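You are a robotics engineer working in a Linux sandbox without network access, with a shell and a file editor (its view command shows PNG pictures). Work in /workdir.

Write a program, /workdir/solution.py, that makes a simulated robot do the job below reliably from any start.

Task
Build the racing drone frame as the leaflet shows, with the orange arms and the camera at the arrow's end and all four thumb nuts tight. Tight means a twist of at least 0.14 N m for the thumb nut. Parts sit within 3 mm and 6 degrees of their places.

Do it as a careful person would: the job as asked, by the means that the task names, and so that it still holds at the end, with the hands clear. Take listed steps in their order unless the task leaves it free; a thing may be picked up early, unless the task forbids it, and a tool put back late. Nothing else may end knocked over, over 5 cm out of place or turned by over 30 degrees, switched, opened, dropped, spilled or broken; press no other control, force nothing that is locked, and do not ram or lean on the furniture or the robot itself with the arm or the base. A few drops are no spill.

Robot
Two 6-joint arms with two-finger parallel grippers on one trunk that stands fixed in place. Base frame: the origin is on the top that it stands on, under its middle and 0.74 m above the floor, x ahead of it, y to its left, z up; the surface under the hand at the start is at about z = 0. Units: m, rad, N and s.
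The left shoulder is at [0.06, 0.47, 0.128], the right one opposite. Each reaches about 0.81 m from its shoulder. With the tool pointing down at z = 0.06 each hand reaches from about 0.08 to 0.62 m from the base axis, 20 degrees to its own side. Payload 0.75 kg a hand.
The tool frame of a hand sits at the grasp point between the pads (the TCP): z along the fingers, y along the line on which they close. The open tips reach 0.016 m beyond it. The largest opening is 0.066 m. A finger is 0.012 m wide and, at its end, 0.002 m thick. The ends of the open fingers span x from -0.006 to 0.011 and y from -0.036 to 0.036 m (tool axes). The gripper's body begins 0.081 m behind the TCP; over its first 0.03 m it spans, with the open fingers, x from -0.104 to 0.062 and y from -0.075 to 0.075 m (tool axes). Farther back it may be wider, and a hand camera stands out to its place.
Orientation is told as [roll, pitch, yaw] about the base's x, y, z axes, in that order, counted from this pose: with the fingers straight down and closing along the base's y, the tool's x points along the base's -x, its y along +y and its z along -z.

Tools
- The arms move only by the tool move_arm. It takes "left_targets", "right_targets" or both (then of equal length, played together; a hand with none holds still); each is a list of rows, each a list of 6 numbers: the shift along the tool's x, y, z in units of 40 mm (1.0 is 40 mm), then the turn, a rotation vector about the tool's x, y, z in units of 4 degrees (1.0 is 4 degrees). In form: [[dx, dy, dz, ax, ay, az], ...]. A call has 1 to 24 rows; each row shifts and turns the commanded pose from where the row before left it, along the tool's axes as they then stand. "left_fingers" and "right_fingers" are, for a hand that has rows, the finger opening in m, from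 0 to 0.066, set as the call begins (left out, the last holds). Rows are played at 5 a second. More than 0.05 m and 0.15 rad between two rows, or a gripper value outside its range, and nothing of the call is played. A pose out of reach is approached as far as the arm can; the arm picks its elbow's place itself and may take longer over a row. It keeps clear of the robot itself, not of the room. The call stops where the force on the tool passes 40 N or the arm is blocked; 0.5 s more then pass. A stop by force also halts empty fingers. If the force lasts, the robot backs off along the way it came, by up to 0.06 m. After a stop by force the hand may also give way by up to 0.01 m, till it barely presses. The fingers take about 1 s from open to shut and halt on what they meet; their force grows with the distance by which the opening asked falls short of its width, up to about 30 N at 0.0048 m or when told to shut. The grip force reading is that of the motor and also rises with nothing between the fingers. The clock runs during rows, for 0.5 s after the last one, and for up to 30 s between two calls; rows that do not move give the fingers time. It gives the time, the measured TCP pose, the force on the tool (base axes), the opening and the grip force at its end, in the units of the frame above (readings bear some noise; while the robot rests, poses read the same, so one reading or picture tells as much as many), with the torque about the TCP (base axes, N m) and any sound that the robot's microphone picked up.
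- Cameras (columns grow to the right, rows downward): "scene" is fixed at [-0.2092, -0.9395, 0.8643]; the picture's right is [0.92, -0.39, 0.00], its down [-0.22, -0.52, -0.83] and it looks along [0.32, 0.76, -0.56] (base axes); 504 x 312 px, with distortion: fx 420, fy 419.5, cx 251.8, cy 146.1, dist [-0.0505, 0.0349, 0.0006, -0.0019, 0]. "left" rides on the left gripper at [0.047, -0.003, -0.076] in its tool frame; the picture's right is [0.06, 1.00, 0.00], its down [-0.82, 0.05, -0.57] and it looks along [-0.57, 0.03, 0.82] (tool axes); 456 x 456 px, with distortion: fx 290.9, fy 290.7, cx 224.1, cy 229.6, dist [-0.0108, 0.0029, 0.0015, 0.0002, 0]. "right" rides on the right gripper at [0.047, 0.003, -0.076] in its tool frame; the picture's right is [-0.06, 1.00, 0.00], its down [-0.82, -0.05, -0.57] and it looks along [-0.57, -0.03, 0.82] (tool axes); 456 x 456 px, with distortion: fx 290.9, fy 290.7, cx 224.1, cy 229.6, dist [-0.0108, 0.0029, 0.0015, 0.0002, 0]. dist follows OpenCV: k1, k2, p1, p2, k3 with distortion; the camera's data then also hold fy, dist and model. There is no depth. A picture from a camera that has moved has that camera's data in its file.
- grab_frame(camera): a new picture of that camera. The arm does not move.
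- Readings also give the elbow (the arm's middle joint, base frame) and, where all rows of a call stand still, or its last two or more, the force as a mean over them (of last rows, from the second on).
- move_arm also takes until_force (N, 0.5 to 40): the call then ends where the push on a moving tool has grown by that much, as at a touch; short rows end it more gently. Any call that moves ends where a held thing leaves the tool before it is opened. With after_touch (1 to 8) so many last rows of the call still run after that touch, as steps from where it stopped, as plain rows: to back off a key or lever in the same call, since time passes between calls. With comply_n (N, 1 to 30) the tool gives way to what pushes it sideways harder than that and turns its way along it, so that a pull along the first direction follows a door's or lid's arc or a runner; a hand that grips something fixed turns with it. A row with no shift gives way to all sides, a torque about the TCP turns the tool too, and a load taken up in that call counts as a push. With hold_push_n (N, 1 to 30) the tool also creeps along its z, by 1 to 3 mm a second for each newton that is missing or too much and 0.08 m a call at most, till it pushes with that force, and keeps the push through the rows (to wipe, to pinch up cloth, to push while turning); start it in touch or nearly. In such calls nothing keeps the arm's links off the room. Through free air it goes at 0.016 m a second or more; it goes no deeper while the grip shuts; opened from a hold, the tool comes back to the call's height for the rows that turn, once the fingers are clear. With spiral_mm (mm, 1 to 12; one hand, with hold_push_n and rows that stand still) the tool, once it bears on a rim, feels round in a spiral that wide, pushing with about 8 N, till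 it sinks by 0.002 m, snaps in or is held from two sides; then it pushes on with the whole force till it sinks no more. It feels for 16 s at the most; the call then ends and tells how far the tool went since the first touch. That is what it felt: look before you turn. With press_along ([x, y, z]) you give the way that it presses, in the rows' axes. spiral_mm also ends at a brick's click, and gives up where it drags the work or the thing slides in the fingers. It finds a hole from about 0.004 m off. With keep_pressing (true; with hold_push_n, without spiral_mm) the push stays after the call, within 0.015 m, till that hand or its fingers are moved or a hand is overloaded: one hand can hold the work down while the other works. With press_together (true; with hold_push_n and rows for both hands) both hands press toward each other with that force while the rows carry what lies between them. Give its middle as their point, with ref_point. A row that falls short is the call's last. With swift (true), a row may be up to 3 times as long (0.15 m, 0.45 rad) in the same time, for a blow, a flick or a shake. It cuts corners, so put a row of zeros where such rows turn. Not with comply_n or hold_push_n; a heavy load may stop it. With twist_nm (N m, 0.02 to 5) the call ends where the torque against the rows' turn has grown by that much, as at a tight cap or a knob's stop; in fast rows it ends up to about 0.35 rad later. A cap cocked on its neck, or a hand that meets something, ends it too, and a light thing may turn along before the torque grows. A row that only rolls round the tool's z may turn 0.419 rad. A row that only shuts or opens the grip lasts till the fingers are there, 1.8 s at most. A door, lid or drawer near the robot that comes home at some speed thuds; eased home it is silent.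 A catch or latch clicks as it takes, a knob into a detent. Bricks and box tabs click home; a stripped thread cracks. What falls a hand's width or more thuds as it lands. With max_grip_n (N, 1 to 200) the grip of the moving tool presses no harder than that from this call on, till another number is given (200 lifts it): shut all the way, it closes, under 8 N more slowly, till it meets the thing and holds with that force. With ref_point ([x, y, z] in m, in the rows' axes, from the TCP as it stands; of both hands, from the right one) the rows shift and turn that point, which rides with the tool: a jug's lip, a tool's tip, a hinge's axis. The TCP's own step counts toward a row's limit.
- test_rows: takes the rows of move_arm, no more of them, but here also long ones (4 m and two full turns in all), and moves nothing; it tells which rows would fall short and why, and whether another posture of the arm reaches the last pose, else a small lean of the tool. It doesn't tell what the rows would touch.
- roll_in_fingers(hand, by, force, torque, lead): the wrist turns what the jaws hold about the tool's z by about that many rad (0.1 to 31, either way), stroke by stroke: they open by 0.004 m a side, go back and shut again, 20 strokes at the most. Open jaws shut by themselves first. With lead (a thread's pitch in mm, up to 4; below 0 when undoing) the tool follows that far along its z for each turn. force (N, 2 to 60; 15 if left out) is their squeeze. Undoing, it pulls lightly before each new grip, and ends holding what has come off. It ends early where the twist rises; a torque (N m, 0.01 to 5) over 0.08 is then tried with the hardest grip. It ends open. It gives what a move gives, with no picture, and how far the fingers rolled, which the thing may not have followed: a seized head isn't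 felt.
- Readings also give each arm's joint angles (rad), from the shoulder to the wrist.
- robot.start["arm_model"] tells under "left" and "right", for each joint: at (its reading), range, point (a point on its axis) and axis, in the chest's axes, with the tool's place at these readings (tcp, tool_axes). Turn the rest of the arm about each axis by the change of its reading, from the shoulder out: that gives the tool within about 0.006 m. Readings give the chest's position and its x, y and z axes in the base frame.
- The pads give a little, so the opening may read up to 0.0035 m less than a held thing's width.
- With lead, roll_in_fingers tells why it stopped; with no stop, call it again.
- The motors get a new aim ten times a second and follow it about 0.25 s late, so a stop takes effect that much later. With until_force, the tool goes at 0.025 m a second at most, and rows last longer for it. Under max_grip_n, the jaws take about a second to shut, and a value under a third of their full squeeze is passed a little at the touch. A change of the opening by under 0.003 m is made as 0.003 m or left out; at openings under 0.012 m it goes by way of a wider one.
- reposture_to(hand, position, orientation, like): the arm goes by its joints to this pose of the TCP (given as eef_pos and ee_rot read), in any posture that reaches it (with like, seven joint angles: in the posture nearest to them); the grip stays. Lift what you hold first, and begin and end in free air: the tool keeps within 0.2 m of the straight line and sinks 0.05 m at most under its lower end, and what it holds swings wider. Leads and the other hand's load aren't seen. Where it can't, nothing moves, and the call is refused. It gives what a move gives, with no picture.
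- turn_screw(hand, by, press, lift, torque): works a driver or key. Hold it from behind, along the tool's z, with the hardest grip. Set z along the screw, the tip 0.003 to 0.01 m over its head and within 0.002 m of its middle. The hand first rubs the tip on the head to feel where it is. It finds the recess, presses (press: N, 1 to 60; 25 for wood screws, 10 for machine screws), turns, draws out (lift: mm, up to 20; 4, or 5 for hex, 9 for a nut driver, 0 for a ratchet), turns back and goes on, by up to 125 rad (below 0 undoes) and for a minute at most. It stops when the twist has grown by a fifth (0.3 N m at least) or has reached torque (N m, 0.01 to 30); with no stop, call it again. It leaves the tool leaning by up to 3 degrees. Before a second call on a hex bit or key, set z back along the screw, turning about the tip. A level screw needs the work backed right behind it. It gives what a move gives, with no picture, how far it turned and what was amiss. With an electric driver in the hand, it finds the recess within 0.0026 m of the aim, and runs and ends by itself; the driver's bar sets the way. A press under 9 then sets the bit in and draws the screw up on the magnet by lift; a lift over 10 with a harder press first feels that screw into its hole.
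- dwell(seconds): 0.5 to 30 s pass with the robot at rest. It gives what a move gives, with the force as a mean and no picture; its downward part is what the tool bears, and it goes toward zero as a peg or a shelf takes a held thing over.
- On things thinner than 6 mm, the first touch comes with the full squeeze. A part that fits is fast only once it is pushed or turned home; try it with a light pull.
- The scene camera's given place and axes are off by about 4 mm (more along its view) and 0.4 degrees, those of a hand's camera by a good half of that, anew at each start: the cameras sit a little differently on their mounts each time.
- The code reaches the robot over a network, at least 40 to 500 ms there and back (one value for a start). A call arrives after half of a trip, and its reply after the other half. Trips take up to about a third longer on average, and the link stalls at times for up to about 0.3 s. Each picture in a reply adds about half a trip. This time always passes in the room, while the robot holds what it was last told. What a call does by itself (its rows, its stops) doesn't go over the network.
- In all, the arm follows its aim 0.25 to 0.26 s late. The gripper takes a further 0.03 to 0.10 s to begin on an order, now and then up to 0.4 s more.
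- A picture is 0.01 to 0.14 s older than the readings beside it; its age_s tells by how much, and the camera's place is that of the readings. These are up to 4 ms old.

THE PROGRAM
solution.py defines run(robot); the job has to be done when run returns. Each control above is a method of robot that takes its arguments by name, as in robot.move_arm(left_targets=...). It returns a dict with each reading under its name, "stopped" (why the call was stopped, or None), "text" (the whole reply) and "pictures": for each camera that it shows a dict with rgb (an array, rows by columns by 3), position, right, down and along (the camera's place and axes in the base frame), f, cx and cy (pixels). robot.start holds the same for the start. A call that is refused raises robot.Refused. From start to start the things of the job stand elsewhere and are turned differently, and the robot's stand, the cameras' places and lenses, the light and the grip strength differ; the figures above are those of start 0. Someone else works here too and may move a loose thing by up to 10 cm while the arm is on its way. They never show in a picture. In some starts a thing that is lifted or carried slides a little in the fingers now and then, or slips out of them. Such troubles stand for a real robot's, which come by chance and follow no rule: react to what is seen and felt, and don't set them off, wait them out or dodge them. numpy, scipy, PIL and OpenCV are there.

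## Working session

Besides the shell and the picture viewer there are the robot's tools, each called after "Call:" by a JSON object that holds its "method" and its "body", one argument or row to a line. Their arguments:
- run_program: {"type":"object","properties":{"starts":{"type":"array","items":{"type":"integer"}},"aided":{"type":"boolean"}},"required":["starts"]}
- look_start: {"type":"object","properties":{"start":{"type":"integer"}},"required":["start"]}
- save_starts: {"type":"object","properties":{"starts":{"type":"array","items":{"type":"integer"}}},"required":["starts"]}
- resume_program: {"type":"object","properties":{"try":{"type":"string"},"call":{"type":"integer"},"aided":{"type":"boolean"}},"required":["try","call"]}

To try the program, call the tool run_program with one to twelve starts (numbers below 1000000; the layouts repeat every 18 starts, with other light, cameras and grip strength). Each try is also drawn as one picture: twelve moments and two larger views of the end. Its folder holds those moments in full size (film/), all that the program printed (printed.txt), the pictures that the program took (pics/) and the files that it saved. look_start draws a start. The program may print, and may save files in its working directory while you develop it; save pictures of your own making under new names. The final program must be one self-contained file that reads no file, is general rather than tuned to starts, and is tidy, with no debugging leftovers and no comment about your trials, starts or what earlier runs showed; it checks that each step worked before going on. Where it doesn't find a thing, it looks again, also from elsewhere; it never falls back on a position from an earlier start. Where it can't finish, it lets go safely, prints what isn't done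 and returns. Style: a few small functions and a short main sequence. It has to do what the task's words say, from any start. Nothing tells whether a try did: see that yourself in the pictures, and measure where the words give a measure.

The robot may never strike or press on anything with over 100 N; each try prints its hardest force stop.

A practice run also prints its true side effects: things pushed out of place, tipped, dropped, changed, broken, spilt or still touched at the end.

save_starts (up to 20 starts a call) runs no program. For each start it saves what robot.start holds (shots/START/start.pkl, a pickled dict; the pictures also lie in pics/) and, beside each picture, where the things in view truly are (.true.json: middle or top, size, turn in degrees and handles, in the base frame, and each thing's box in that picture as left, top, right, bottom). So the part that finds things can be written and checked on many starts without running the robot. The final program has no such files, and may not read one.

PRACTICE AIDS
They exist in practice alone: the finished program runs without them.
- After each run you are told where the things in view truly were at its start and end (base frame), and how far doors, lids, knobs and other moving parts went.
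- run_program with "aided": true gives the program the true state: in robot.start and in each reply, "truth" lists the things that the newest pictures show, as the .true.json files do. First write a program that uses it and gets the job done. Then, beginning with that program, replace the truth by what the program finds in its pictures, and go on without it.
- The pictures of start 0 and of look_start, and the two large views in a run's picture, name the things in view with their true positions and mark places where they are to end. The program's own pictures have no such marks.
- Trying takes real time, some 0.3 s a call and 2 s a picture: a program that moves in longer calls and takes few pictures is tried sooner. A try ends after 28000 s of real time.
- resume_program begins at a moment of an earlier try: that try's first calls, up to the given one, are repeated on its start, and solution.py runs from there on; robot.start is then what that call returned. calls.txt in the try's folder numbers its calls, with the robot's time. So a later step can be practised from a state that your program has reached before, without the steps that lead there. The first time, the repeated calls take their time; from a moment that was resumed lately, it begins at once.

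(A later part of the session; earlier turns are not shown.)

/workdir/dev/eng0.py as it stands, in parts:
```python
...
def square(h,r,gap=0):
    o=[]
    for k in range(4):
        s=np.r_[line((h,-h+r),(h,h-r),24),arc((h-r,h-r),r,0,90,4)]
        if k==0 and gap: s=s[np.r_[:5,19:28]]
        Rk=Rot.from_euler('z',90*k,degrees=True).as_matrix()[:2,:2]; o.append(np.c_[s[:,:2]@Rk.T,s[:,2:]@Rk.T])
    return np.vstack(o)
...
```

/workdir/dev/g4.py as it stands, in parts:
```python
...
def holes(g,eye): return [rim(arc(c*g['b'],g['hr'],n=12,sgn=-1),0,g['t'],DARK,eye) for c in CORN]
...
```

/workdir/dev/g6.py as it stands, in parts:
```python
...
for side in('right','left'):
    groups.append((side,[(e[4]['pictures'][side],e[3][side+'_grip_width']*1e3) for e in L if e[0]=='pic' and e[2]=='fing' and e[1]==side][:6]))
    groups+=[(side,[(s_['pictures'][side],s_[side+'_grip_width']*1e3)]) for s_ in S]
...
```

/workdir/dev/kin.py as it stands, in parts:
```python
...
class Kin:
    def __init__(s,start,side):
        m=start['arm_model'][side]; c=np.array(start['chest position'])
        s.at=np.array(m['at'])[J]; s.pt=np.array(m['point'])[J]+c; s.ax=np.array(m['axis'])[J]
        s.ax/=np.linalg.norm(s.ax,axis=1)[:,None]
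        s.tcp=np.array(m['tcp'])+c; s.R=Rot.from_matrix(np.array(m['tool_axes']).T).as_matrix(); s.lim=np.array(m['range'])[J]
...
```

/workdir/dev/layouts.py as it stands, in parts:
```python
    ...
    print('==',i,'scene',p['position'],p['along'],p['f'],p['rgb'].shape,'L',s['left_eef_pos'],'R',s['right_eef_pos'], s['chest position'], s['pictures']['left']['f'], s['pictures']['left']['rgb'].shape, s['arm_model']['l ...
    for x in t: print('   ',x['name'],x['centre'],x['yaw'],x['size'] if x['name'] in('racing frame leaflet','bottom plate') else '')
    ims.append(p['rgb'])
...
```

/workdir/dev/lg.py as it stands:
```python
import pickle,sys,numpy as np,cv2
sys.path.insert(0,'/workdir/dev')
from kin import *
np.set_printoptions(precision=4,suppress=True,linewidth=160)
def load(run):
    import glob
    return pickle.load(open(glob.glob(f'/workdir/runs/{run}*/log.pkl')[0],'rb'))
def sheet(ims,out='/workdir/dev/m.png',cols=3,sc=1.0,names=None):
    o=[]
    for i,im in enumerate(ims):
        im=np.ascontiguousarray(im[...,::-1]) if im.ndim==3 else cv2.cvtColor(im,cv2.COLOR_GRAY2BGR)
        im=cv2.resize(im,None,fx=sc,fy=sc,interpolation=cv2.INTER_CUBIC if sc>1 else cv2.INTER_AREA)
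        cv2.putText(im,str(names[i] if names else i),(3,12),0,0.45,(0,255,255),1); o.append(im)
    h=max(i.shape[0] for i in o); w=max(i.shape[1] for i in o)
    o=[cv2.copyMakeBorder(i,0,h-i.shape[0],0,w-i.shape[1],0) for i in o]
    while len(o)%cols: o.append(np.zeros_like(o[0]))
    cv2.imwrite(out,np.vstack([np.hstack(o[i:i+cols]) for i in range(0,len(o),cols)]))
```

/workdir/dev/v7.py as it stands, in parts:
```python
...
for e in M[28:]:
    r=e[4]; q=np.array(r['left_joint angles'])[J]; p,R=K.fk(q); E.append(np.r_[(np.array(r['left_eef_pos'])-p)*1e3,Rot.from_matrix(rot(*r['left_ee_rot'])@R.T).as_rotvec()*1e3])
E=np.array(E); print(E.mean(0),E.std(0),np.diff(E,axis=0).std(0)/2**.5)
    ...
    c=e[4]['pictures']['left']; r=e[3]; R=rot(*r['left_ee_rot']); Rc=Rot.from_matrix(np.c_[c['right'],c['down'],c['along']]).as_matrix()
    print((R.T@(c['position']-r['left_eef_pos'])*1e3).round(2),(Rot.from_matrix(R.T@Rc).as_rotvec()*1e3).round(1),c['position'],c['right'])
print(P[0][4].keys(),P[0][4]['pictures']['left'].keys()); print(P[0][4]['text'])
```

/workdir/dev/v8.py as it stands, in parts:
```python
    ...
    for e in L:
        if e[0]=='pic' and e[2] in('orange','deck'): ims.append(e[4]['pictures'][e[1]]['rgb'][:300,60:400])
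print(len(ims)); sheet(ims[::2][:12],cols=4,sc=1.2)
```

View /workdir/dev/m.png

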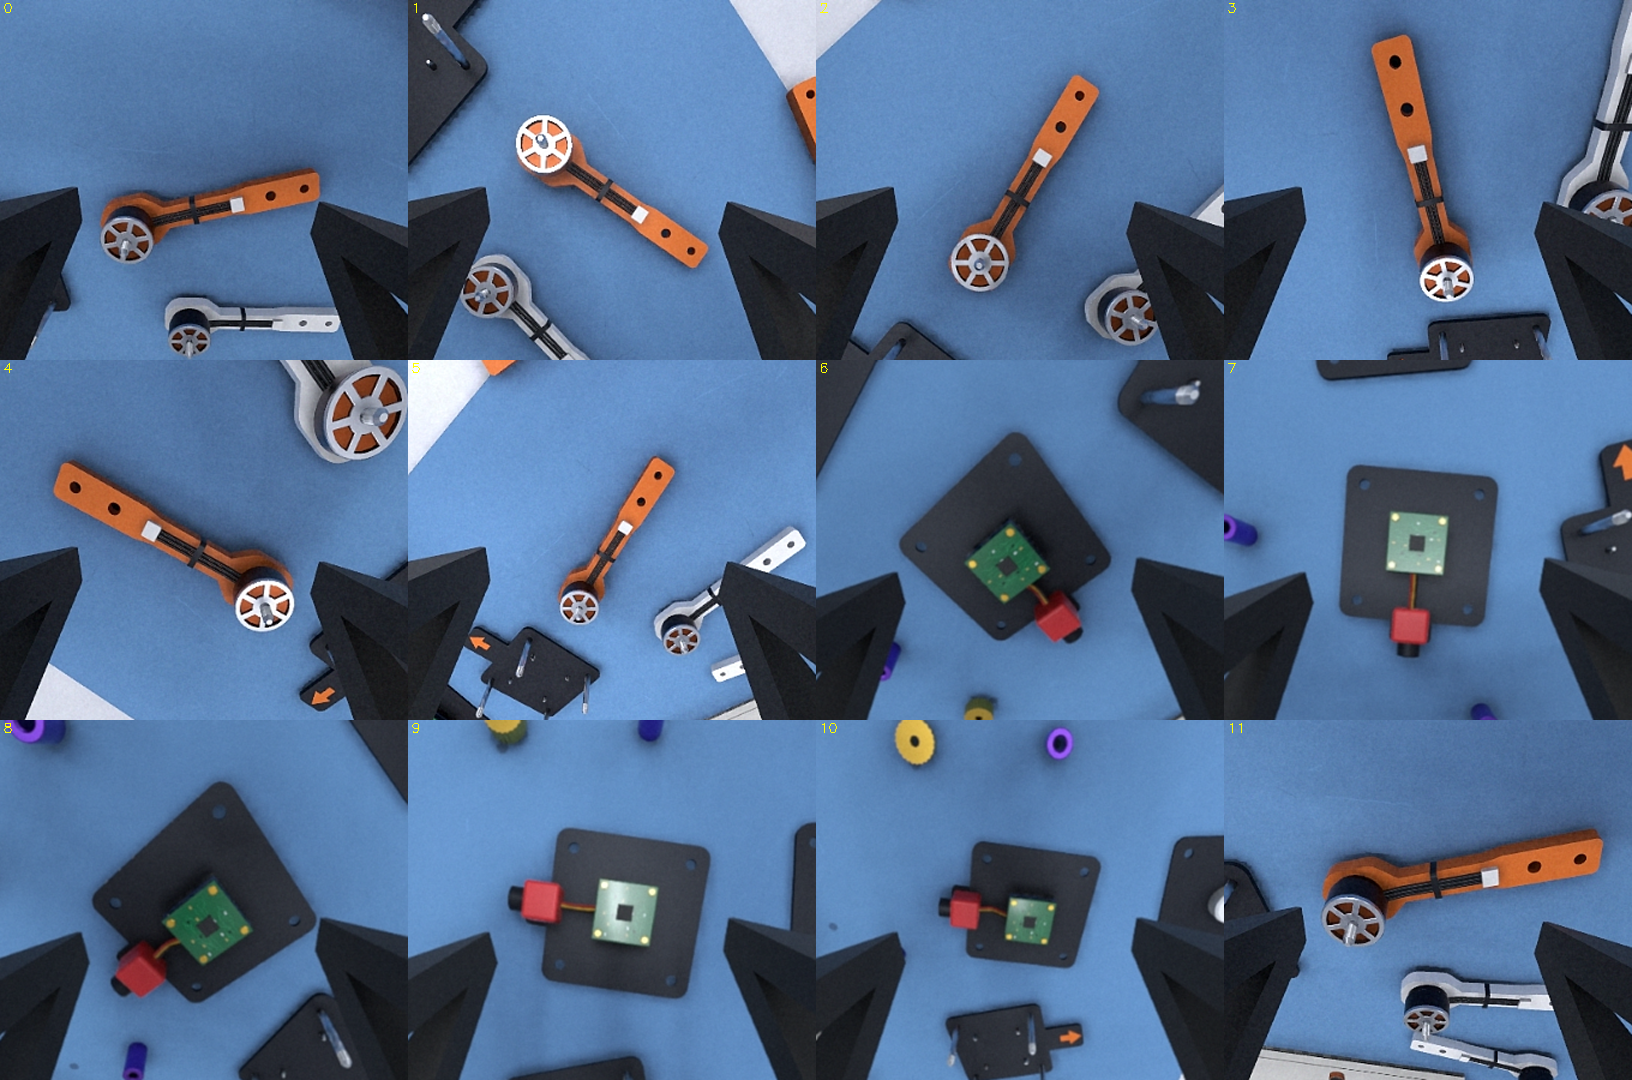

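```bash
mkdir -p /workdir/src; cd /workdir/src; cat > a_shapes.py <<'E'
"""Builds the racing drone frame with two arms and their hand cameras.

Each part has a small solid model. The models are fitted to the edges in the pictures, and one
Kalman filter keeps the parts' poses together with the errors of the arms and camera mounts.
Lengths are in mm, angles in rad, poses are 4x4 matrices, twists are (shift, rotation vector).
"""
from collections import namedtuple

import cv2
import numpy as np
from numpy import pi
from numpy.linalg import inv, norm
from scipy.spatial.transform import Rotation


class Trouble(Exception):
    """A step can't be finished."""


# ---------------------------------------------------------------------------------- poses

def pose(x=0, y=0, z=0, rx=0, ry=0, rz=0):
    T = np.eye(4)
    T[:3, :3] = cv2.Rodrigues(np.array([rx, ry, rz], float))[0]
    T[:3, 3] = x, y, z
    return T


def twist(T):
    return np.r_[T[:3, 3], Rotation.from_matrix(T[:3, :3]).as_rotvec()]


def adjoint(T):
    R = T[:3, :3]
    return np.block([[R, np.cross(T[:3, 3], R, axis=0)], [0 * R, R]])


def apply(T, points):
    return points @ T[:3, :3].T + T[:3, 3]


def nudged(T, step):
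    """The pose shifted, and turned about its own origin, along its parent's axes."""
    moved = pose(0, 0, 0, *step[3:]) @ T
    moved[:3, 3] = T[:3, 3] + step[:3]
    return moved


def unit(vectors):
    return vectors / (norm(vectors, axis=-1, keepdims=True) + 1e-9)


DOWN = pose(ry=pi)


# ---------------------------------------------------------------------------------- shapes

COLOURS = {  # rough looks of faces that point up and sideways
    'ground': ((95, 140, 195), (95, 140, 195)), 'dark': ((52, 52, 58), (35, 35, 42)),
    'orange': ((215, 115, 50), (125, 60, 30)), 'white': ((205, 210, 220), (125, 130, 145)),
    'green': ((50, 130, 80), (30, 60, 45)), 'red': ((200, 50, 55), (120, 30, 38)),
    'purple': ((130, 60, 190), (50, 35, 140)), 'brass': ((200, 160, 60), (95, 92, 50)),
    'steel': ((190, 190, 195), (160, 160, 168)), 'mirror': ((90, 100, 120), (70, 85, 110))}

Solid = namedtuple('Solid', 'colour low high holes')


def solid(colour, outline, z0, z1, top=None, holes=()):
    """A convex frustum between two anticlockwise outlines, with upright holes (x, y, radius)."""
    level = np.ones(len(outline))
    return Solid(colour, np.c_[outline, z0 * level], np.c_[outline if top is None else top, z1 * level],
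                 np.reshape(holes, (-1, 3)))


def disc(radius, x=0, y=0, sides=24):
    angles = (np.arange(sides) + 0.5) * 2 * pi / sides
    return (x, y) + radius * (1 + (pi / sides) ** 2 / 3) * np.c_[np.cos(angles), np.sin(angles)]


def box(x0, x1, y0, y1, radius=0):
    corners = np.array([(x1, y1), (x0, y1), (x0, y0), (x1, y0)], float)
    if not radius:
        return corners
    arcs = disc(radius, sides=16)
    return np.repeat(corners, 4, axis=0) - np.sign(arcs) * np.abs(arcs).max() + arcs


def strip(*stations):
    """An outline that is symmetric about x, from (x, half width) pairs."""
    return np.array([(x, -w) for x, w in stations] + [(x, w) for x, w in stations[::-1]], float)


def placed(solids, T):
    """The solids shifted and turned about z."""
    return [Solid(s.colour, apply(T, s.low), apply(T, s.high),
                  np.c_[apply(T, s.holes * (1, 1, 0))[:, :2], s.holes[:, 2]]) for s in solids]


def wall_normals(s):
    along = np.roll(s.low + s.high, -1, axis=0) - s.low - s.high
    return unit(np.cross(along, s.high - s.low))


def edge_samples(s):
    """Rows of point, direction, the normals of both faces, spacing and whether it is a top rim."""
    walls, up = wall_normals(s), np.array([0, 0, 1.])
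    edges = []
    for i, wall in enumerate(walls):
        j = (i + 1) % len(walls)
        edges += [(s.high[i], s.high[j], wall, up, 1), (s.low[i], s.low[j], wall, -up, 0),
                  (s.low[j], s.high[j], wall, walls[j], 0)]
    for x, y, radius in s.holes:
        ring = solid('', disc(radius, x, y, 16), s.low[0, 2], s.high[0, 2])
        for i, wall in enumerate(np.roll(wall_normals(ring), 1, axis=0)):
            edges += [(ring.high[i - 1], ring.high[i], -wall, up, 1), (ring.low[i - 1], ring.low[i], -wall, -up, 0)]
    rows = []
    for a, b, face, other_face, rim in edges:
        count = int(norm(b - a) / max(2, norm(b - a) / 60)) + 1
        shared = np.r_[unit(b - a), face, other_face, norm(b - a) / count, rim]
        rows.append(np.c_[np.linspace(a, b, 2 * count + 1)[1::2], np.tile(shared, (count, 1))])
    return np.vstack(rows)


class Shape:
    """A rigid set of solids. Only edges within `trusted` of the origin are used for fitting."""

    def __init__(self, solids, trusted=np.inf):
        self.solids = solids
        self.corners = np.vstack([np.r_[s.low, s.high] for s in solids])
        edges = np.vstack([edge_samples(s) for s in solids])
        self.edges = edges[norm(edges[:, :2], axis=1) < trusted]
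        self.planes, self.balls = [], []
        for s in solids:
            normals = np.r_[wall_normals(s), [(0, 0, -1), (0, 0, 1)]]
            self.planes.append((normals, (normals * np.r_[s.low, s.low[:1], s.high[:1]]).sum(1)))
            corners = np.r_[s.low, s.high]
            self.balls.append(np.r_[corners.mean(0), norm(corners - corners.mean(0), axis=1).max()])
        self.balls = np.array(self.balls)

    def cast(self, eye, rays):
        """For unit rays from the eye: the distance, solid and face normal of the first hit."""
        depth, index, normal = np.full(len(rays), np.inf), np.full(len(rays), -1), np.zeros((len(rays), 3))
        to_ball = self.balls[:, :3] - eye
        near = (to_ball ** 2).sum(1) - (rays @ to_ball.T) ** 2 < self.balls[:, 3] ** 2
        for k in np.flatnonzero(near.any(0)):
            i = np.flatnonzero(near[:, k])
            normals, offsets = self.planes[k]
            slope = rays[i] @ normals.T + 1e-12
            crossing = (offsets - normals @ eye) / slope
            entries = np.where(slope < 0, crossing, -np.inf)
            enter, leave = entries.max(1), np.where(slope > 0, crossing, np.inf).min(1)
            face = normals[entries.argmax(1)]
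            hit = (0 < enter) & (enter < leave) & (enter < depth[i])
            for x, y, radius in self.solids[k].holes:
                first, last = (norm((eye + t[:, None] * rays[i])[:, :2] - (x, y), axis=1) < radius
                               for t in (enter, leave))
                hit &= ~(first & last)
                face[first] = 0
            depth[i[hit]], index[i[hit]], normal[i[hit]] = enter[hit], k, face[hit]
        return depth, index, normal


CORNERS = np.array([(1, 1), (1, -1), (-1, -1), (-1, 1)])
BOLTS = 32 * CORNERS
BOLT_TIP = 50
SQUARE = box(-42, 42, -42, 42, 7)
PLATE = solid('dark', SQUARE, 0, 2.5, holes=np.c_[BOLTS, [2.8] * 4])


def bottom_plate():
    """The arrow points along x."""
    solids = [solid('dark', SQUARE, 0, 3), solid('dark', box(30, 74, -13, 13, 5), 0, 3),
              solid('orange', strip((54, 3.1), (62, 3.1)), 3, 3.2), solid('orange', strip((62, 8.2), (72.2, 0.1)), 3, 3.2)]
    for bolt, pin in zip(BOLTS, 19.27 * CORNERS):
        shank = disc(2.5, *bolt, 12)
        solids += [solid('mirror', shank, 3, 39), solid('steel', shank, 39, 46.5),
                   solid('steel', shank, 46.5, BOLT_TIP, disc(1.3, *bolt, 12)), solid('dark', disc(2, *pin, 8), 3, 9)]
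    return solids


def motor_arm(colour):
    """The origin is under the bolt hole, x runs to the motor."""
    motor = disc(13.7, 79.2)
    return [solid(colour, strip((-26, 6.3), (-24.3, 8), (12.4, 8), (21, 6.5)), 0, 8, holes=[(0, 0, 2.75), (-18, 0, 2.3)]),
            solid(colour, strip((21, 6.5), (58, 6.5)), 0, 8),
            solid(colour, strip((58, 6.5), (68, 15), (87.5, 15), (96, 6.5)), 0, 8),
            solid('white', strip((15, 4), (22, 4)), 8, 10.6), solid('dark', strip((22, 2.8), (66, 2.8)), 8, 9.5),
            solid('dark', strip((41, 7), (44, 7)), 0, 9.5), solid('dark', motor, 8, 24.4),
            solid('steel', motor, 24.4, 26.4), solid('steel', disc(2.3, 79.2, 0, 8), 26.4, 41.5)]


def camera_deck():
    """The camera looks along x."""
    boards = box(-15, 15, -15, 15)
    return [PLATE, solid('dark', boards, 2.5, 18), solid('green', boards, 18, 19.5),
            solid('red', box(34.3, 52, -9.3, 9.3), 2.5, 21), solid('dark', box(52, 60, -5.5, 5.5), 6, 17)]


def finger(opening, side):
    """One finger in the tool frame."""
    sections = [box(-30.6, 23, 7.9, 36), box(-2.2, 7.5, -0.1, 2)]
    root, tip = ((outline + (0, opening / 2))[::side] * (1, side) for outline in sections)
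    return solid('dark', root, -62, 15.9, tip)


SHAPES = {
    'bottom plate': Shape(bottom_plate()), 'orange arm': Shape(motor_arm('orange')),
    'white arm': Shape(motor_arm('white')), 'camera deck': Shape(camera_deck()),
    'top plate': Shape([PLATE, solid('white', disc(11), 2.5, 15)]),
    'spacer': Shape([solid('purple', disc(6), 0, 24, holes=[(0, 0, 3.4)])]),
    'thumb nut': Shape([solid('dark', disc(6.5), 0, 3, holes=[(0, 0, 2.5)]),
                        solid('brass', disc(9.7), 3, 13, holes=[(0, 0, 2.5)])]),
    'leaflet': Shape([solid('white', box(-96, 96, -210, 210), 0, 265, box(50, 56, -210, 210))])}
E
cat > b_vision.py <<'E'


# ---------------------------------------------------------------------------------- pictures

class View:
    """An undistorted picture, and the pixels in it that the fingers leave free."""

    def __init__(self, picture, fingers):
        self.focal = np.array([picture['f'], picture['fy']])
        self.centre = np.array([picture['cx'], picture['cy']])
        K = np.r_[np.c_[np.diag(self.focal), self.centre], [(0, 0, 1)]]
        size = picture['rgb'].shape[1::-1]
        maps = cv2.initUndistortRectifyMap(K, np.array(picture['dist'], float), None, K, size, cv2.CV_32F)
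        rgb = cv2.remap(picture['rgb'].astype(np.float32), *maps, cv2.INTER_CUBIC, borderMode=cv2.BORDER_REPLICATE)
        self.rgb = cv2.GaussianBlur(rgb, (0, 0), 0.7)
        self.free = np.pad(np.ones(np.subtract(size[::-1], 8), np.uint8), 4)
        for corners in fingers:
            hull = cv2.convexHull(self.pixels(corners).round().astype(np.int32))
            cv2.fillConvexPoly(self.free, hull, 0)
            cv2.polylines(self.free, [hull], True, 0, 7)

    def pixels(self, points):
        return points[..., :2] / np.maximum(points[..., 2:], 1) * self.focal + self.centre

    def rays(self, pixels):
        return unit(np.c_[(pixels - self.centre) / self.focal, np.ones(len(pixels))])

    def shows(self, pixels):
        return sample(self.free, pixels[None], cv2.INTER_NEAREST)[0] > 0

    def jacobian(self, Z, points, direction):
        """How far the points of a part at pose Z move along an image direction, per twist of the part."""
        seen = apply(Z, points)
        across = direction * self.focal / seen[:, 2:]
        pull = np.c_[across, -(across * seen[:, :2]).sum(1) / seen[:, 2]] @ Z[:3, :3]
        return np.c_[pull, np.cross(points, pull)]


def sample(image, pixels, mode=cv2.INTER_LINEAR):
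    return cv2.remap(image, pixels.astype(np.float32), None, mode)


def render(scene, rays, up):
    """Distance and expected colour along camera rays; the scene lists (shape, pose in the camera)."""
    depth, colour = np.full(len(rays), np.inf), np.tile(np.array(COLOURS['ground'][0], float), (len(rays), 1))
    for shape, Z in scene:
        found, index, normal = shape.cast(inv(Z)[:3, 3], rays @ Z[:3, :3])
        hit = found < depth
        top, side = np.array([COLOURS[s.colour] for s in shape.solids], float)[index[hit]].transpose(1, 0, 2)
        shade = side + (top - side) * np.clip(normal[hit] @ (up @ Z[:3, :3]), 0, 1)[:, None]
        colour[hit] = shade * np.where(normal[hit].any(1), 1, 0.4)[:, None]
        depth[hit] = found[hit]
    return depth, colour


Outline = namedtuple('Outline', 'points normals contrast weights')


def outline(view, shape, Z, others, up):
    """The edge points of a part that should show, with their image normals and colour steps."""
    edges = shape.edges
    to_eye = inv(Z)[:3, 3] - edges[:, :3]
    front, other_front = ((to_eye * edges[:, k:k + 3]).sum(1) > 0 for k in (6, 9))
    edges = edges[(front != other_front) | (front & (edges[:, 13] > 0))]
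    edges = edges[view.shows(view.pixels(apply(Z, edges[:, :3])))]
    seen = apply(Z, edges[:, :3])
    pixels = view.pixels(seen)
    along = view.pixels(apply(Z, edges[:, :3] + edges[:, 3:6] * edges[:, 12:13])) - pixels
    normals = unit(along)[:, ::-1] * (1, -1)
    depth, colour = render([(shape, Z)] + others, view.rays(np.r_[pixels + normals, pixels - normals]), up)
    contrast = np.subtract(*np.split(colour, 2))
    shown = (np.abs(depth.reshape(2, -1) - norm(seen, axis=1)) < 4).any(0) & (norm(contrast, axis=1) > 55)
    weights = np.minimum(norm(along, axis=1) / 5, 1)
    return Outline(edges[shown, :3], normals[shown], contrast[shown], weights[shown])


def edge_score(view, edges, pixels, reach):
    """For several sets of pixels: how much of the outline has its colour step there."""
    step = sample(view.rgb, pixels + reach * edges.normals) - sample(view.rgb, pixels - reach * edges.normals)
    match = np.einsum('snc,nc->sn', step, edges.contrast / (edges.contrast ** 2).sum(1, keepdims=True))
    return (np.clip(match, -0.2, 0.7) * sample(view.free, pixels, cv2.INTER_NEAREST)) @ edges.weights / edges.weights.sum()


def search(view, edges, Z, spread):
    """The pose near Z, within the covariance `spread`, at which the outline fits best."""
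    edges = Outline(*(column[::len(edges.points) // 120 + 1] for column in edges))
    pixels = view.pixels(apply(Z, edges.points))
    motion = np.stack([view.jacobian(Z, edges.points, axis) for axis in np.eye(2)], axis=1)
    root = np.linalg.cholesky(spread + 1e-10 * np.eye(6))
    blur = np.sqrt(((motion @ root) ** 2).sum(2).mean())
    random, best, scale = np.random.default_rng(0), np.zeros((1, 6)), 1.3
    while blur * scale > 1.5:
        guesses = best[random.integers(len(best), size=1500)] + scale * random.normal(size=(1500, 6))
        scores = edge_score(view, edges, pixels + np.tensordot(guesses @ root.T, motion, (1, 2)),
                            np.clip(blur * scale / 3, 1.5, 5))
        best = guesses[np.argsort(0.002 * (guesses ** 2).sum(1) - scores)[:12]]
        scale *= 0.4
    return Z @ pose(*root @ best[0])


def edge_offsets(view, edges, Z, reach):
    """How far along its normal each edge lies from the model's, and how clearly it shows (0 to 1)."""
    steps = np.arange(-reach - 1, reach + 1.01, 0.25)
    lines = view.pixels(apply(Z, edges.points))[:, None] + steps[:, None] * edges.normals[:, None]
    profile = np.einsum('nsc,nc->ns', sample(view.rgb, lines, cv2.INTER_CUBIC), unit(edges.contrast))
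    rise = profile[:, 6:] - profile[:, :-6]
    before, middle, after, steps = rise[:, :-2], rise[:, 1:-1], rise[:, 2:], steps[4:-4]
    peaks = np.where((middle >= before) & (middle > after), middle * np.exp(-(steps / reach) ** 2), 0)
    best = np.arange(len(peaks)), peaks.argmax(1)
    bend = np.minimum((before - 2 * middle + after)[best], -1e-6)
    clear = np.clip(peaks[best] / (3 + 0.05 * norm(edges.contrast, axis=1)) - 0.4, 0, 1)
    return steps[best[1]] + np.clip(0.125 * (before - after)[best] / bend, -0.2, 0.2), clear


Fit = namedtuple('Fit', 'pose information pull match')


def fit(view, shape, Z, spread, others, up):
    """Fits a part near the pose Z. Gives None where too little of it is in sight."""
    edges = outline(view, shape, Z, others, up)
    if edges.weights.sum() < 6:
        return None
    start, Z = Z, search(view, edges, Z, spread)
    prior = np.diag(np.r_[np.zeros(6), 16])  # the seventh unknown is how far bright areas bleed into dark ones
    prior[:6, :6] = inv(4 * spread + np.diag([0.1] * 3 + [1e-5] * 3))
    for stage, reach in enumerate((4, 3, 2.5, 2, 2)):
        if stage in (0, 2):
            edges = outline(view, shape, Z, others, up)
            if edges.weights.sum() < 6:
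                return None
        offsets, clear = edge_offsets(view, edges, Z, reach)
        J = np.c_[view.jacobian(Z, edges.points, edges.normals), np.sign(edges.contrast.sum(1))]
        step = np.zeros(7)
        for scale in (reach / 2, reach / 3, reach / 4):
            weights = 4 * edges.weights * clear / (1 + ((offsets - J @ step) / scale) ** 2)
            A, b = J.T @ (J * weights[:, None]), J.T @ (weights * offsets)
            step = np.linalg.solve(A + prior, b - prior @ np.r_[twist(inv(start) @ Z), 0])
        b = b + A[:, :6] @ twist(inv(start) @ Z)
        Z = Z @ pose(*step[:6])
    match = edges.weights @ (clear * (np.abs(offsets - J @ step) < 1.1)) / edges.weights.sum()
    bleed = A[:6, 6] / (A[6, 6] + prior[6, 6])
    return Fit(Z, A[:6, :6] - np.outer(bleed, A[6, :6]), b[:6] - bleed * b[6], match)
E
cat > c_filter.py <<'E'


# ---------------------------------------------------------------------------------- belief

class Belief:
    """A Kalman filter over the errors of its members. Each member has `at` and `correct`."""

    def __init__(self):
        self.covariance, self.members = np.zeros((0, 0)), []

    def add(self, member, sigmas):
        member.at = slice(len(self.covariance), len(self.covariance) + len(sigmas))
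        self.covariance = np.pad(self.covariance, (0, len(sigmas)))
        self.members.append(member)
        self.loosen(member, sigmas)

    def loosen(self, member, sigmas, keep=1.0):
        """Keeps a share of the member's present error and adds a new one."""
        self.covariance[member.at] *= np.reshape(keep, (-1, 1))
        self.covariance[:, member.at] *= keep
        self.covariance[member.at, member.at] += np.diag(np.square(sigmas))

    def rows(self, member, block):
        rows = np.zeros((6, len(self.covariance)))
        rows[:, member.at] = block
        return rows

    def spread(self, rows):
        return rows @ self.covariance @ rows.T

    def update(self, rows, information, pull):
        """Takes in a measurement of the twist `rows @ error`, given in information form."""
        gain = self.covariance @ rows.T @ inv(np.eye(6) + information @ self.spread(rows))
        self.covariance -= gain @ information @ rows @ self.covariance
        self.covariance = (self.covariance + self.covariance.T) / 2
        for member in self.members:
            member.correct(gain[member.at] @ pull)


ON_TABLE = np.array([8, 8, 0.2, 0.002, 0.002, 0.1])


class Part:
    """A thing on the table or in a hand. `local` is its pose there."""

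    def __init__(self, belief, kind, where):
        self.belief, self.kind, self.shape = belief, kind, SHAPES[kind]
        self.local, self.hand = where, None
        belief.add(self, ON_TABLE)

    def correct(self, step):
        self.local = nudged(self.local, step)

    def pose(self):
        return self.hand.tool() @ self.local if self.hand else self.local

    def rows(self):
        """How the filter's errors move the part, as a twist in the base frame."""
        parent = self.hand.tool() if self.hand else np.eye(4)
        own = self.belief.rows(self, adjoint(parent @ pose(*self.local[:3, 3])))
        return own + self.hand.rows() if self.hand else own


# ---------------------------------------------------------------------------------- arms

UPPER_ARM, ELBOW_BEND, FOREARM, WRIST_TO_TCP = 305.85, 0.196, 300, 200
JOINT_AXES = 2, 1, 1, 2, 1, 2
LINKS = [np.eye(4), pose(ry=ELBOW_BEND) @ pose(z=UPPER_ARM) @ pose(ry=-ELBOW_BEND), pose(z=FOREARM),
         np.eye(4), np.eye(4), pose(z=WRIST_TO_TCP)]


def forward(shoulder, joints):
    """The tool's pose, and the twist in the base frame that each joint gives it."""
    T, screws = pose(*shoulder), []
    for angle, axis, link in zip(joints, JOINT_AXES, LINKS):
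        screws.append(np.r_[np.cross(T[:3, 3], T[:3, axis]), T[:3, axis]])
        T = T @ pose(0, 0, 0, *angle * np.eye(3)[axis]) @ link
    return T, np.transpose(screws)


def inverse(shoulder, T):
    """The joints for a tool pose, elbow up. Out of reach, the arm points at it stretched."""
    x, y, z = T[:3, 3] - WRIST_TO_TCP * T[:3, 2] - shoulder
    span = (x * x + y * y + z * z - UPPER_ARM ** 2 - FOREARM ** 2) / (2 * UPPER_ARM * FOREARM)
    bend = np.arccos(np.clip(span, -1, 1))
    waist = np.arctan2(y, x)
    lean = np.arctan2(np.hypot(x, y), z) - np.arctan2(FOREARM * np.sin(bend), UPPER_ARM + FOREARM * np.cos(bend))
    W = (pose(rz=waist) @ pose(ry=lean + bend))[:3, :3].T @ T[:3, :3]
    return np.array([waist, lean - ELBOW_BEND, bend + ELBOW_BEND,
                     np.arctan2(W[1, 2], W[0, 2]), np.arccos(W[2, 2]), np.arctan2(W[2, 1], -W[2, 0])])


JOINT_ERROR = np.array([0.015, 0.015, 0.02, 0.04, 0.04, 0.04])
JOINT_DRIFT = np.array([0.003, 0.004, 0.006, 0.008, 0.01, 0.006])
MOUNT_ERROR = np.array([2, 2, 3, 0.005, 0.005, 0.005])


class Arm:
    """What is believed of an arm: a fixed and a drifting offset of its joints, and its camera's mount."""

    def __init__(self, belief, side, start):
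        self.belief, self.side = belief, side
        model = start['arm_model'][side]
        self.shoulder = 1000 * np.add(model['point'][1], start['chest position'])
        self.limits = np.delete(model['range'], 2, axis=0)
        self.offset, self.drift = np.zeros(6), np.zeros(6)
        self.joints = inverse(self.shoulder, self.read_pose(start))
        picture = start['pictures'][side]
        camera = pose(*1000 * np.array(picture['position']))
        camera[:3, :3] = Rotation.from_matrix(np.c_[picture['right'], picture['down'], picture['along']]).as_matrix()
        self.mount = inv(self.read_pose(start)) @ camera
        belief.add(self, np.r_[JOINT_ERROR, JOINT_DRIFT, MOUNT_ERROR])
        self.take(start)

    def read_pose(self, reply):
        turn = Rotation.from_euler('xyz', reply[self.side + '_ee_rot']).as_rotvec()
        return pose(*1000 * np.array(reply[self.side + '_eef_pos']), *turn) @ DOWN

    def take(self, reply):
        """Takes in the readings after a move; the farther it went, the less the old drift holds."""
        joints = inverse(self.shoulder, self.read_pose(reply))
        keep = np.exp(-norm((joints - self.joints) * (1, 1, 1, 1, 1, 0.1)) ** 1.5 - 0.001)
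        self.belief.loosen(self, np.r_[np.zeros(6), JOINT_DRIFT * np.sqrt(1 - keep ** 2), np.zeros(6)],
                           np.repeat([1, keep, 1], 6))
        self.drift *= keep
        self.joints, self.opening = joints, 1000 * reply[self.side + '_grip_width']

    def correct(self, step):
        self.offset += step[:6]
        self.drift += step[6:12]
        self.mount = nudged(self.mount, step[12:])

    def tool(self):
        return forward(self.shoulder, self.joints + self.offset + self.drift)[0]

    def camera(self):
        return self.tool() @ self.mount

    def rows(self, of_camera=False):
        """How the filter's errors move the tool or its camera, as a twist in the base frame."""
        tool, screws = forward(self.shoulder, self.joints + self.offset + self.drift)
        return self.belief.rows(self, np.c_[screws, screws, of_camera * adjoint(tool @ pose(*self.mount[:3, 3]))])
E
cd ../dev; cat > eng.py <<'E'
import glob,pickle,json,time,sys
_src=''.join(open(f).read() for f in sorted(glob.glob('/workdir/src/[a-z]_*.py')))
open('/workdir/dev/_all.py','w').write(_src)
exec(compile(_src,'/workdir/dev/_all.py','exec'))
from lg import sheet,load
np.set_printoptions(precision=3,suppress=True,linewidth=170)
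def overlay(view,items,up,sc=2,crop=False):
    im=cv2.resize(np.clip(view.rgb,0,255).astype(np.uint8),None,fx=sc,fy=sc,interpolation=cv2.INTER_CUBIC); U=[]
    for i,(shape,Z) in enumerate(items):
        e=outline(view,shape,Z,items[:i]+items[i+1:],up)
        if not len(e.points): continue
        off,cl=edge_offsets(view,e,Z,2); u=view.pixels(apply(Z,e.points)); U.append(u)
        for p,o,c in zip(u,off,cl): cv2.circle(im,tuple((((p+.5)*sc-.5)*16).astype(int)),12,(0,255,0) if c>.4 and abs(o)<0.9 else (255,0,0),-1,cv2.LINE_AA,4)
    if crop and U:
        lo=np.clip(U[0].min(0)-10,0,456).astype(int)*sc; hi=np.clip(U[0].max(0)+10,0,456).astype(int)*sc; im=im[lo[1]:hi[1],lo[0]:hi[0]]
    return im
def truth_pose(t,kind):
    x,y=np.array(t['centre'][:2])*1e3; a=np.radians(t['yaw'])
    if kind=='bottom plate': return pose(x,y,rz=a-pi/2)@pose(-16)
    if kind=='camera deck': return pose(x,y,rz=a-pi/2)@pose(-9)
    if kind.endswith('arm'): return pose(x,y,rz=a)@pose(-34,0,1)@pose(ry=-0.03)
    if kind=='leaflet': return pose(x,y,rz=a+pi/2)
    return pose(x,y,rz=a)
def truth_list(things):
    arms=sorted([t for t in things if t['name']=='motor arm'],key=lambda t:t['centre'][0]); out=[]
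    for t in things:
        k=t['name']
        if k=='motor arm': k='orange arm' if arms.index(t)<2 else 'white arm'
        if k=='racing frame leaflet': k='leaflet'
        if k in SHAPES: out.append((k,truth_pose(t,k)))
    return out
def truth_start(n):
    T=[]
    for f in sorted(glob.glob(f'/workdir/shots/{n%18}/pics/*.true.json')):
        for t in json.load(open(f))['things']:
            if not any(u['name']==t['name'] and u['centre']==t['centre'] for u in T): T.append(t)
    return truth_list(T)
E
cat > t1.py <<'E'
from eng import *
FLOOR=np.diag(np.square([.15,.15,.15,.002,.002,.002]))
def see(B,arm,view,shape,T,rows,others,name):
    C=arm.camera(); Z=inv(C)@T; H=adjoint(inv(T))@(rows-arm.rows(True)); S=B.spread(H); t0=time.time()
    f=fit(view,shape,Z,S,[(s,inv(C)@X) for s,X in others],C[2,:3])
    if f is None: return None
    d=twist(inv(Z)@f.pose); print(f'  {name:13s} m {f.match:.2f} d',d[:3].round(1),(d[3:]*1e3).round(0),'sd',np.sqrt(np.diag(S))[:3].round(1),(np.sqrt(np.diag(S))[3:]*1e3).round(0),f'{time.time()-t0:.2f}s') if V else 0
    if f.match>0.5:
        soft=inv(np.eye(6)+f.information@FLOOR); B.update(H,soft@f.information,soft@f.pull)
    return f
def calib(B,arm,pic):
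    v=View(pic,[]); fs=Shape([finger(arm.opening,s) for s in(1,-1)])
    return see(B,arm,v,fs,arm.tool(),arm.rows(),[],'fingers')
def mkview(arm,pic): return View(pic,[apply(inv(arm.mount),np.r_[f.low,f.high]) for f in (finger(arm.opening,s) for s in(1,-1))])
V=1
if __name__=='__main__':
    run,n=sys.argv[1],int(sys.argv[2]); st,L=load(run); B=Belief(); A={s:Arm(B,s,st) for s in('left','right')}
    for s,a in A.items(): calib(B,a,st['pictures'][s]); print(a.mount[:3,3])
    parts=[Part(B,k,T) for k,T in truth_start(n) if k!='leaflet']; ims=[]
    for p in parts: B.loosen(p,ON_TABLE*[.3,.3,1,1,1,.3],0)
    for e in [e for e in L if e[0]=='pic'][int(sys.argv[3]):int(sys.argv[4])]:
        a=A[e[1]]; a.take(e[3]); v=mkview(a,e[4]['pictures'][e[1]]); print(e[1],e[2])
        near=sorted([p for p in parts if norm(p.pose()[:3,3]-a.camera()[:3,3])<260],key=lambda p:('plate' not in p.kind and 'deck' not in p.kind,norm(p.pose()[:3,3]-a.tool()[:3,3])))
        for p in near: see(B,a,v,p.shape,p.pose(),p.rows(),[(o.shape,o.pose()) for o in near if o is not p],p.kind)
        C=a.camera(); ims.append(overlay(v,[(p.shape,inv(C)@p.pose()) for p in near],C[2,:3])[:640])
    for s,a in A.items(): print(s,a.offset,a.drift,a.mount[:3,3])
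    sheet(ims[-4:],cols=2)
E
python3 t1.py 004 2 0 6
```

```text
  fingers       m 0.99 d [ 3.9  0.8 -1.3] [7. 5. 3.] sd [2. 2. 3.] [5. 5. 5.] 0.04s
[ 44.191  -3.511 -74.294]
  fingers       m 0.97 d [ 1.   0.6 -2.2] [-2.  1. -2.] sd [2. 2. 3.] [5. 5. 5.] 0.03s
[ 46.602   2.308 -73.765]
left plate
  bottom plate  m 0.85 d [-7.4 -9.8  3.3] [-49.  -6. -55.] sd [15.5 16.  10.4] [48. 41. 53.] 0.07s
  camera deck   m 0.97 d [ 0.1 -1.2 -2.3] [  3.   8. -16.] sd [4.1 3.2 0.6] [ 4.  4. 38.] 0.03s
left plate
  bottom plate  m 0.87 d [ 1.3 -1.2  0.2] [-4.  1. -2.] sd [1.1 1.2 0.9] [5. 4. 3.] 0.03s
  camera deck   m 0.91 d [ 0.4 -0.6  0.1] [-7. -3. -6.] sd [0.4 0.3 0.4] [3. 3. 3.] 0.01s
  spacer        m 0.96 d [4.1 2.4 0.2] [ 3. -1. -6.] sd [3.1 2.8 0.4] [ 3.  3. 32.] 0.01s
left plate
  bottom plate  m 0.87 d [ 0.3 -0.8 -0.7] [ 6. -3. 10.] sd [2.9 2.9 2.5] [10. 10.  8.] 0.03s
  camera deck   m 0.90 d [ 0.8 -0.6 -1.6] [5. 1. 3.] sd [0.4 0.2 0.5] [3. 3. 3.] 0.01s
  spacer        m 0.88 d [-0.4  0.7  0.6] [ 5. -1.  1.] sd [0.3 0.4 0.4] [ 3.  3. 31.] 0.01s
left plate
  bottom plate  m 0.82 d [0.6 2.6 1.8] [ 4. -9.  8.] sd [3.2 3.8 2.9] [13. 10.  8.] 0.04s
  camera deck   m 0.99 d [ 0.2 -0.3 -0.9] [ 1. -4.  2.] sd [0.4 0.2 0.5] [3. 3. 3.] 0.01s
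left plate
  bottom plate  m 0.89 d [ 0.5 -0.8  0.4] [ 2.  1. -8.] sd [3.1 4.  3.1] [13.  9.  8.] 0.05s
  camera deck   m 0.89 d [ 0.1 -0.1 -1.3] [ 3. -0.  2.] sd [0.4 0.2 0.4] [3. 3. 3.] 0.01s
  orange arm    m 0.75 d [4.6 0.2 0.3] [ -1. -11.  54.] sd [2.6 2.8 0.6] [ 3.  3. 30.] 0.02s
left plate
  bottom plate  m 0.85 d [0.9 0.1 0.3] [ 6. -2. -1.] sd [0.7 0.9 0.7] [4. 3. 2.] 0.03s
  camera deck   m 0.93 d [ 0.  -0.1 -1. ] [1. 1. 0.] sd [0.3 0.2 0.3] [2. 2. 2.] 0.02s
  spacer        m 0.90 d [-0.1 -0.3 -0.5] [ 0. -1.  0.] sd [0.2 0.3 0.3] [ 3.  3. 30.] 0.01s
left [-0.008 -0.009  0.022 -0.009 -0.061 -0.039] [ 0.001  0.001 -0.001  0.001 -0.002 -0.002] [ 44.289  -3.423 -74.128]
right [0. 0. 0. 0. 0. 0.] [0. 0. 0. 0. 0. 0.] [ 46.602   2.308 -73.765]
```

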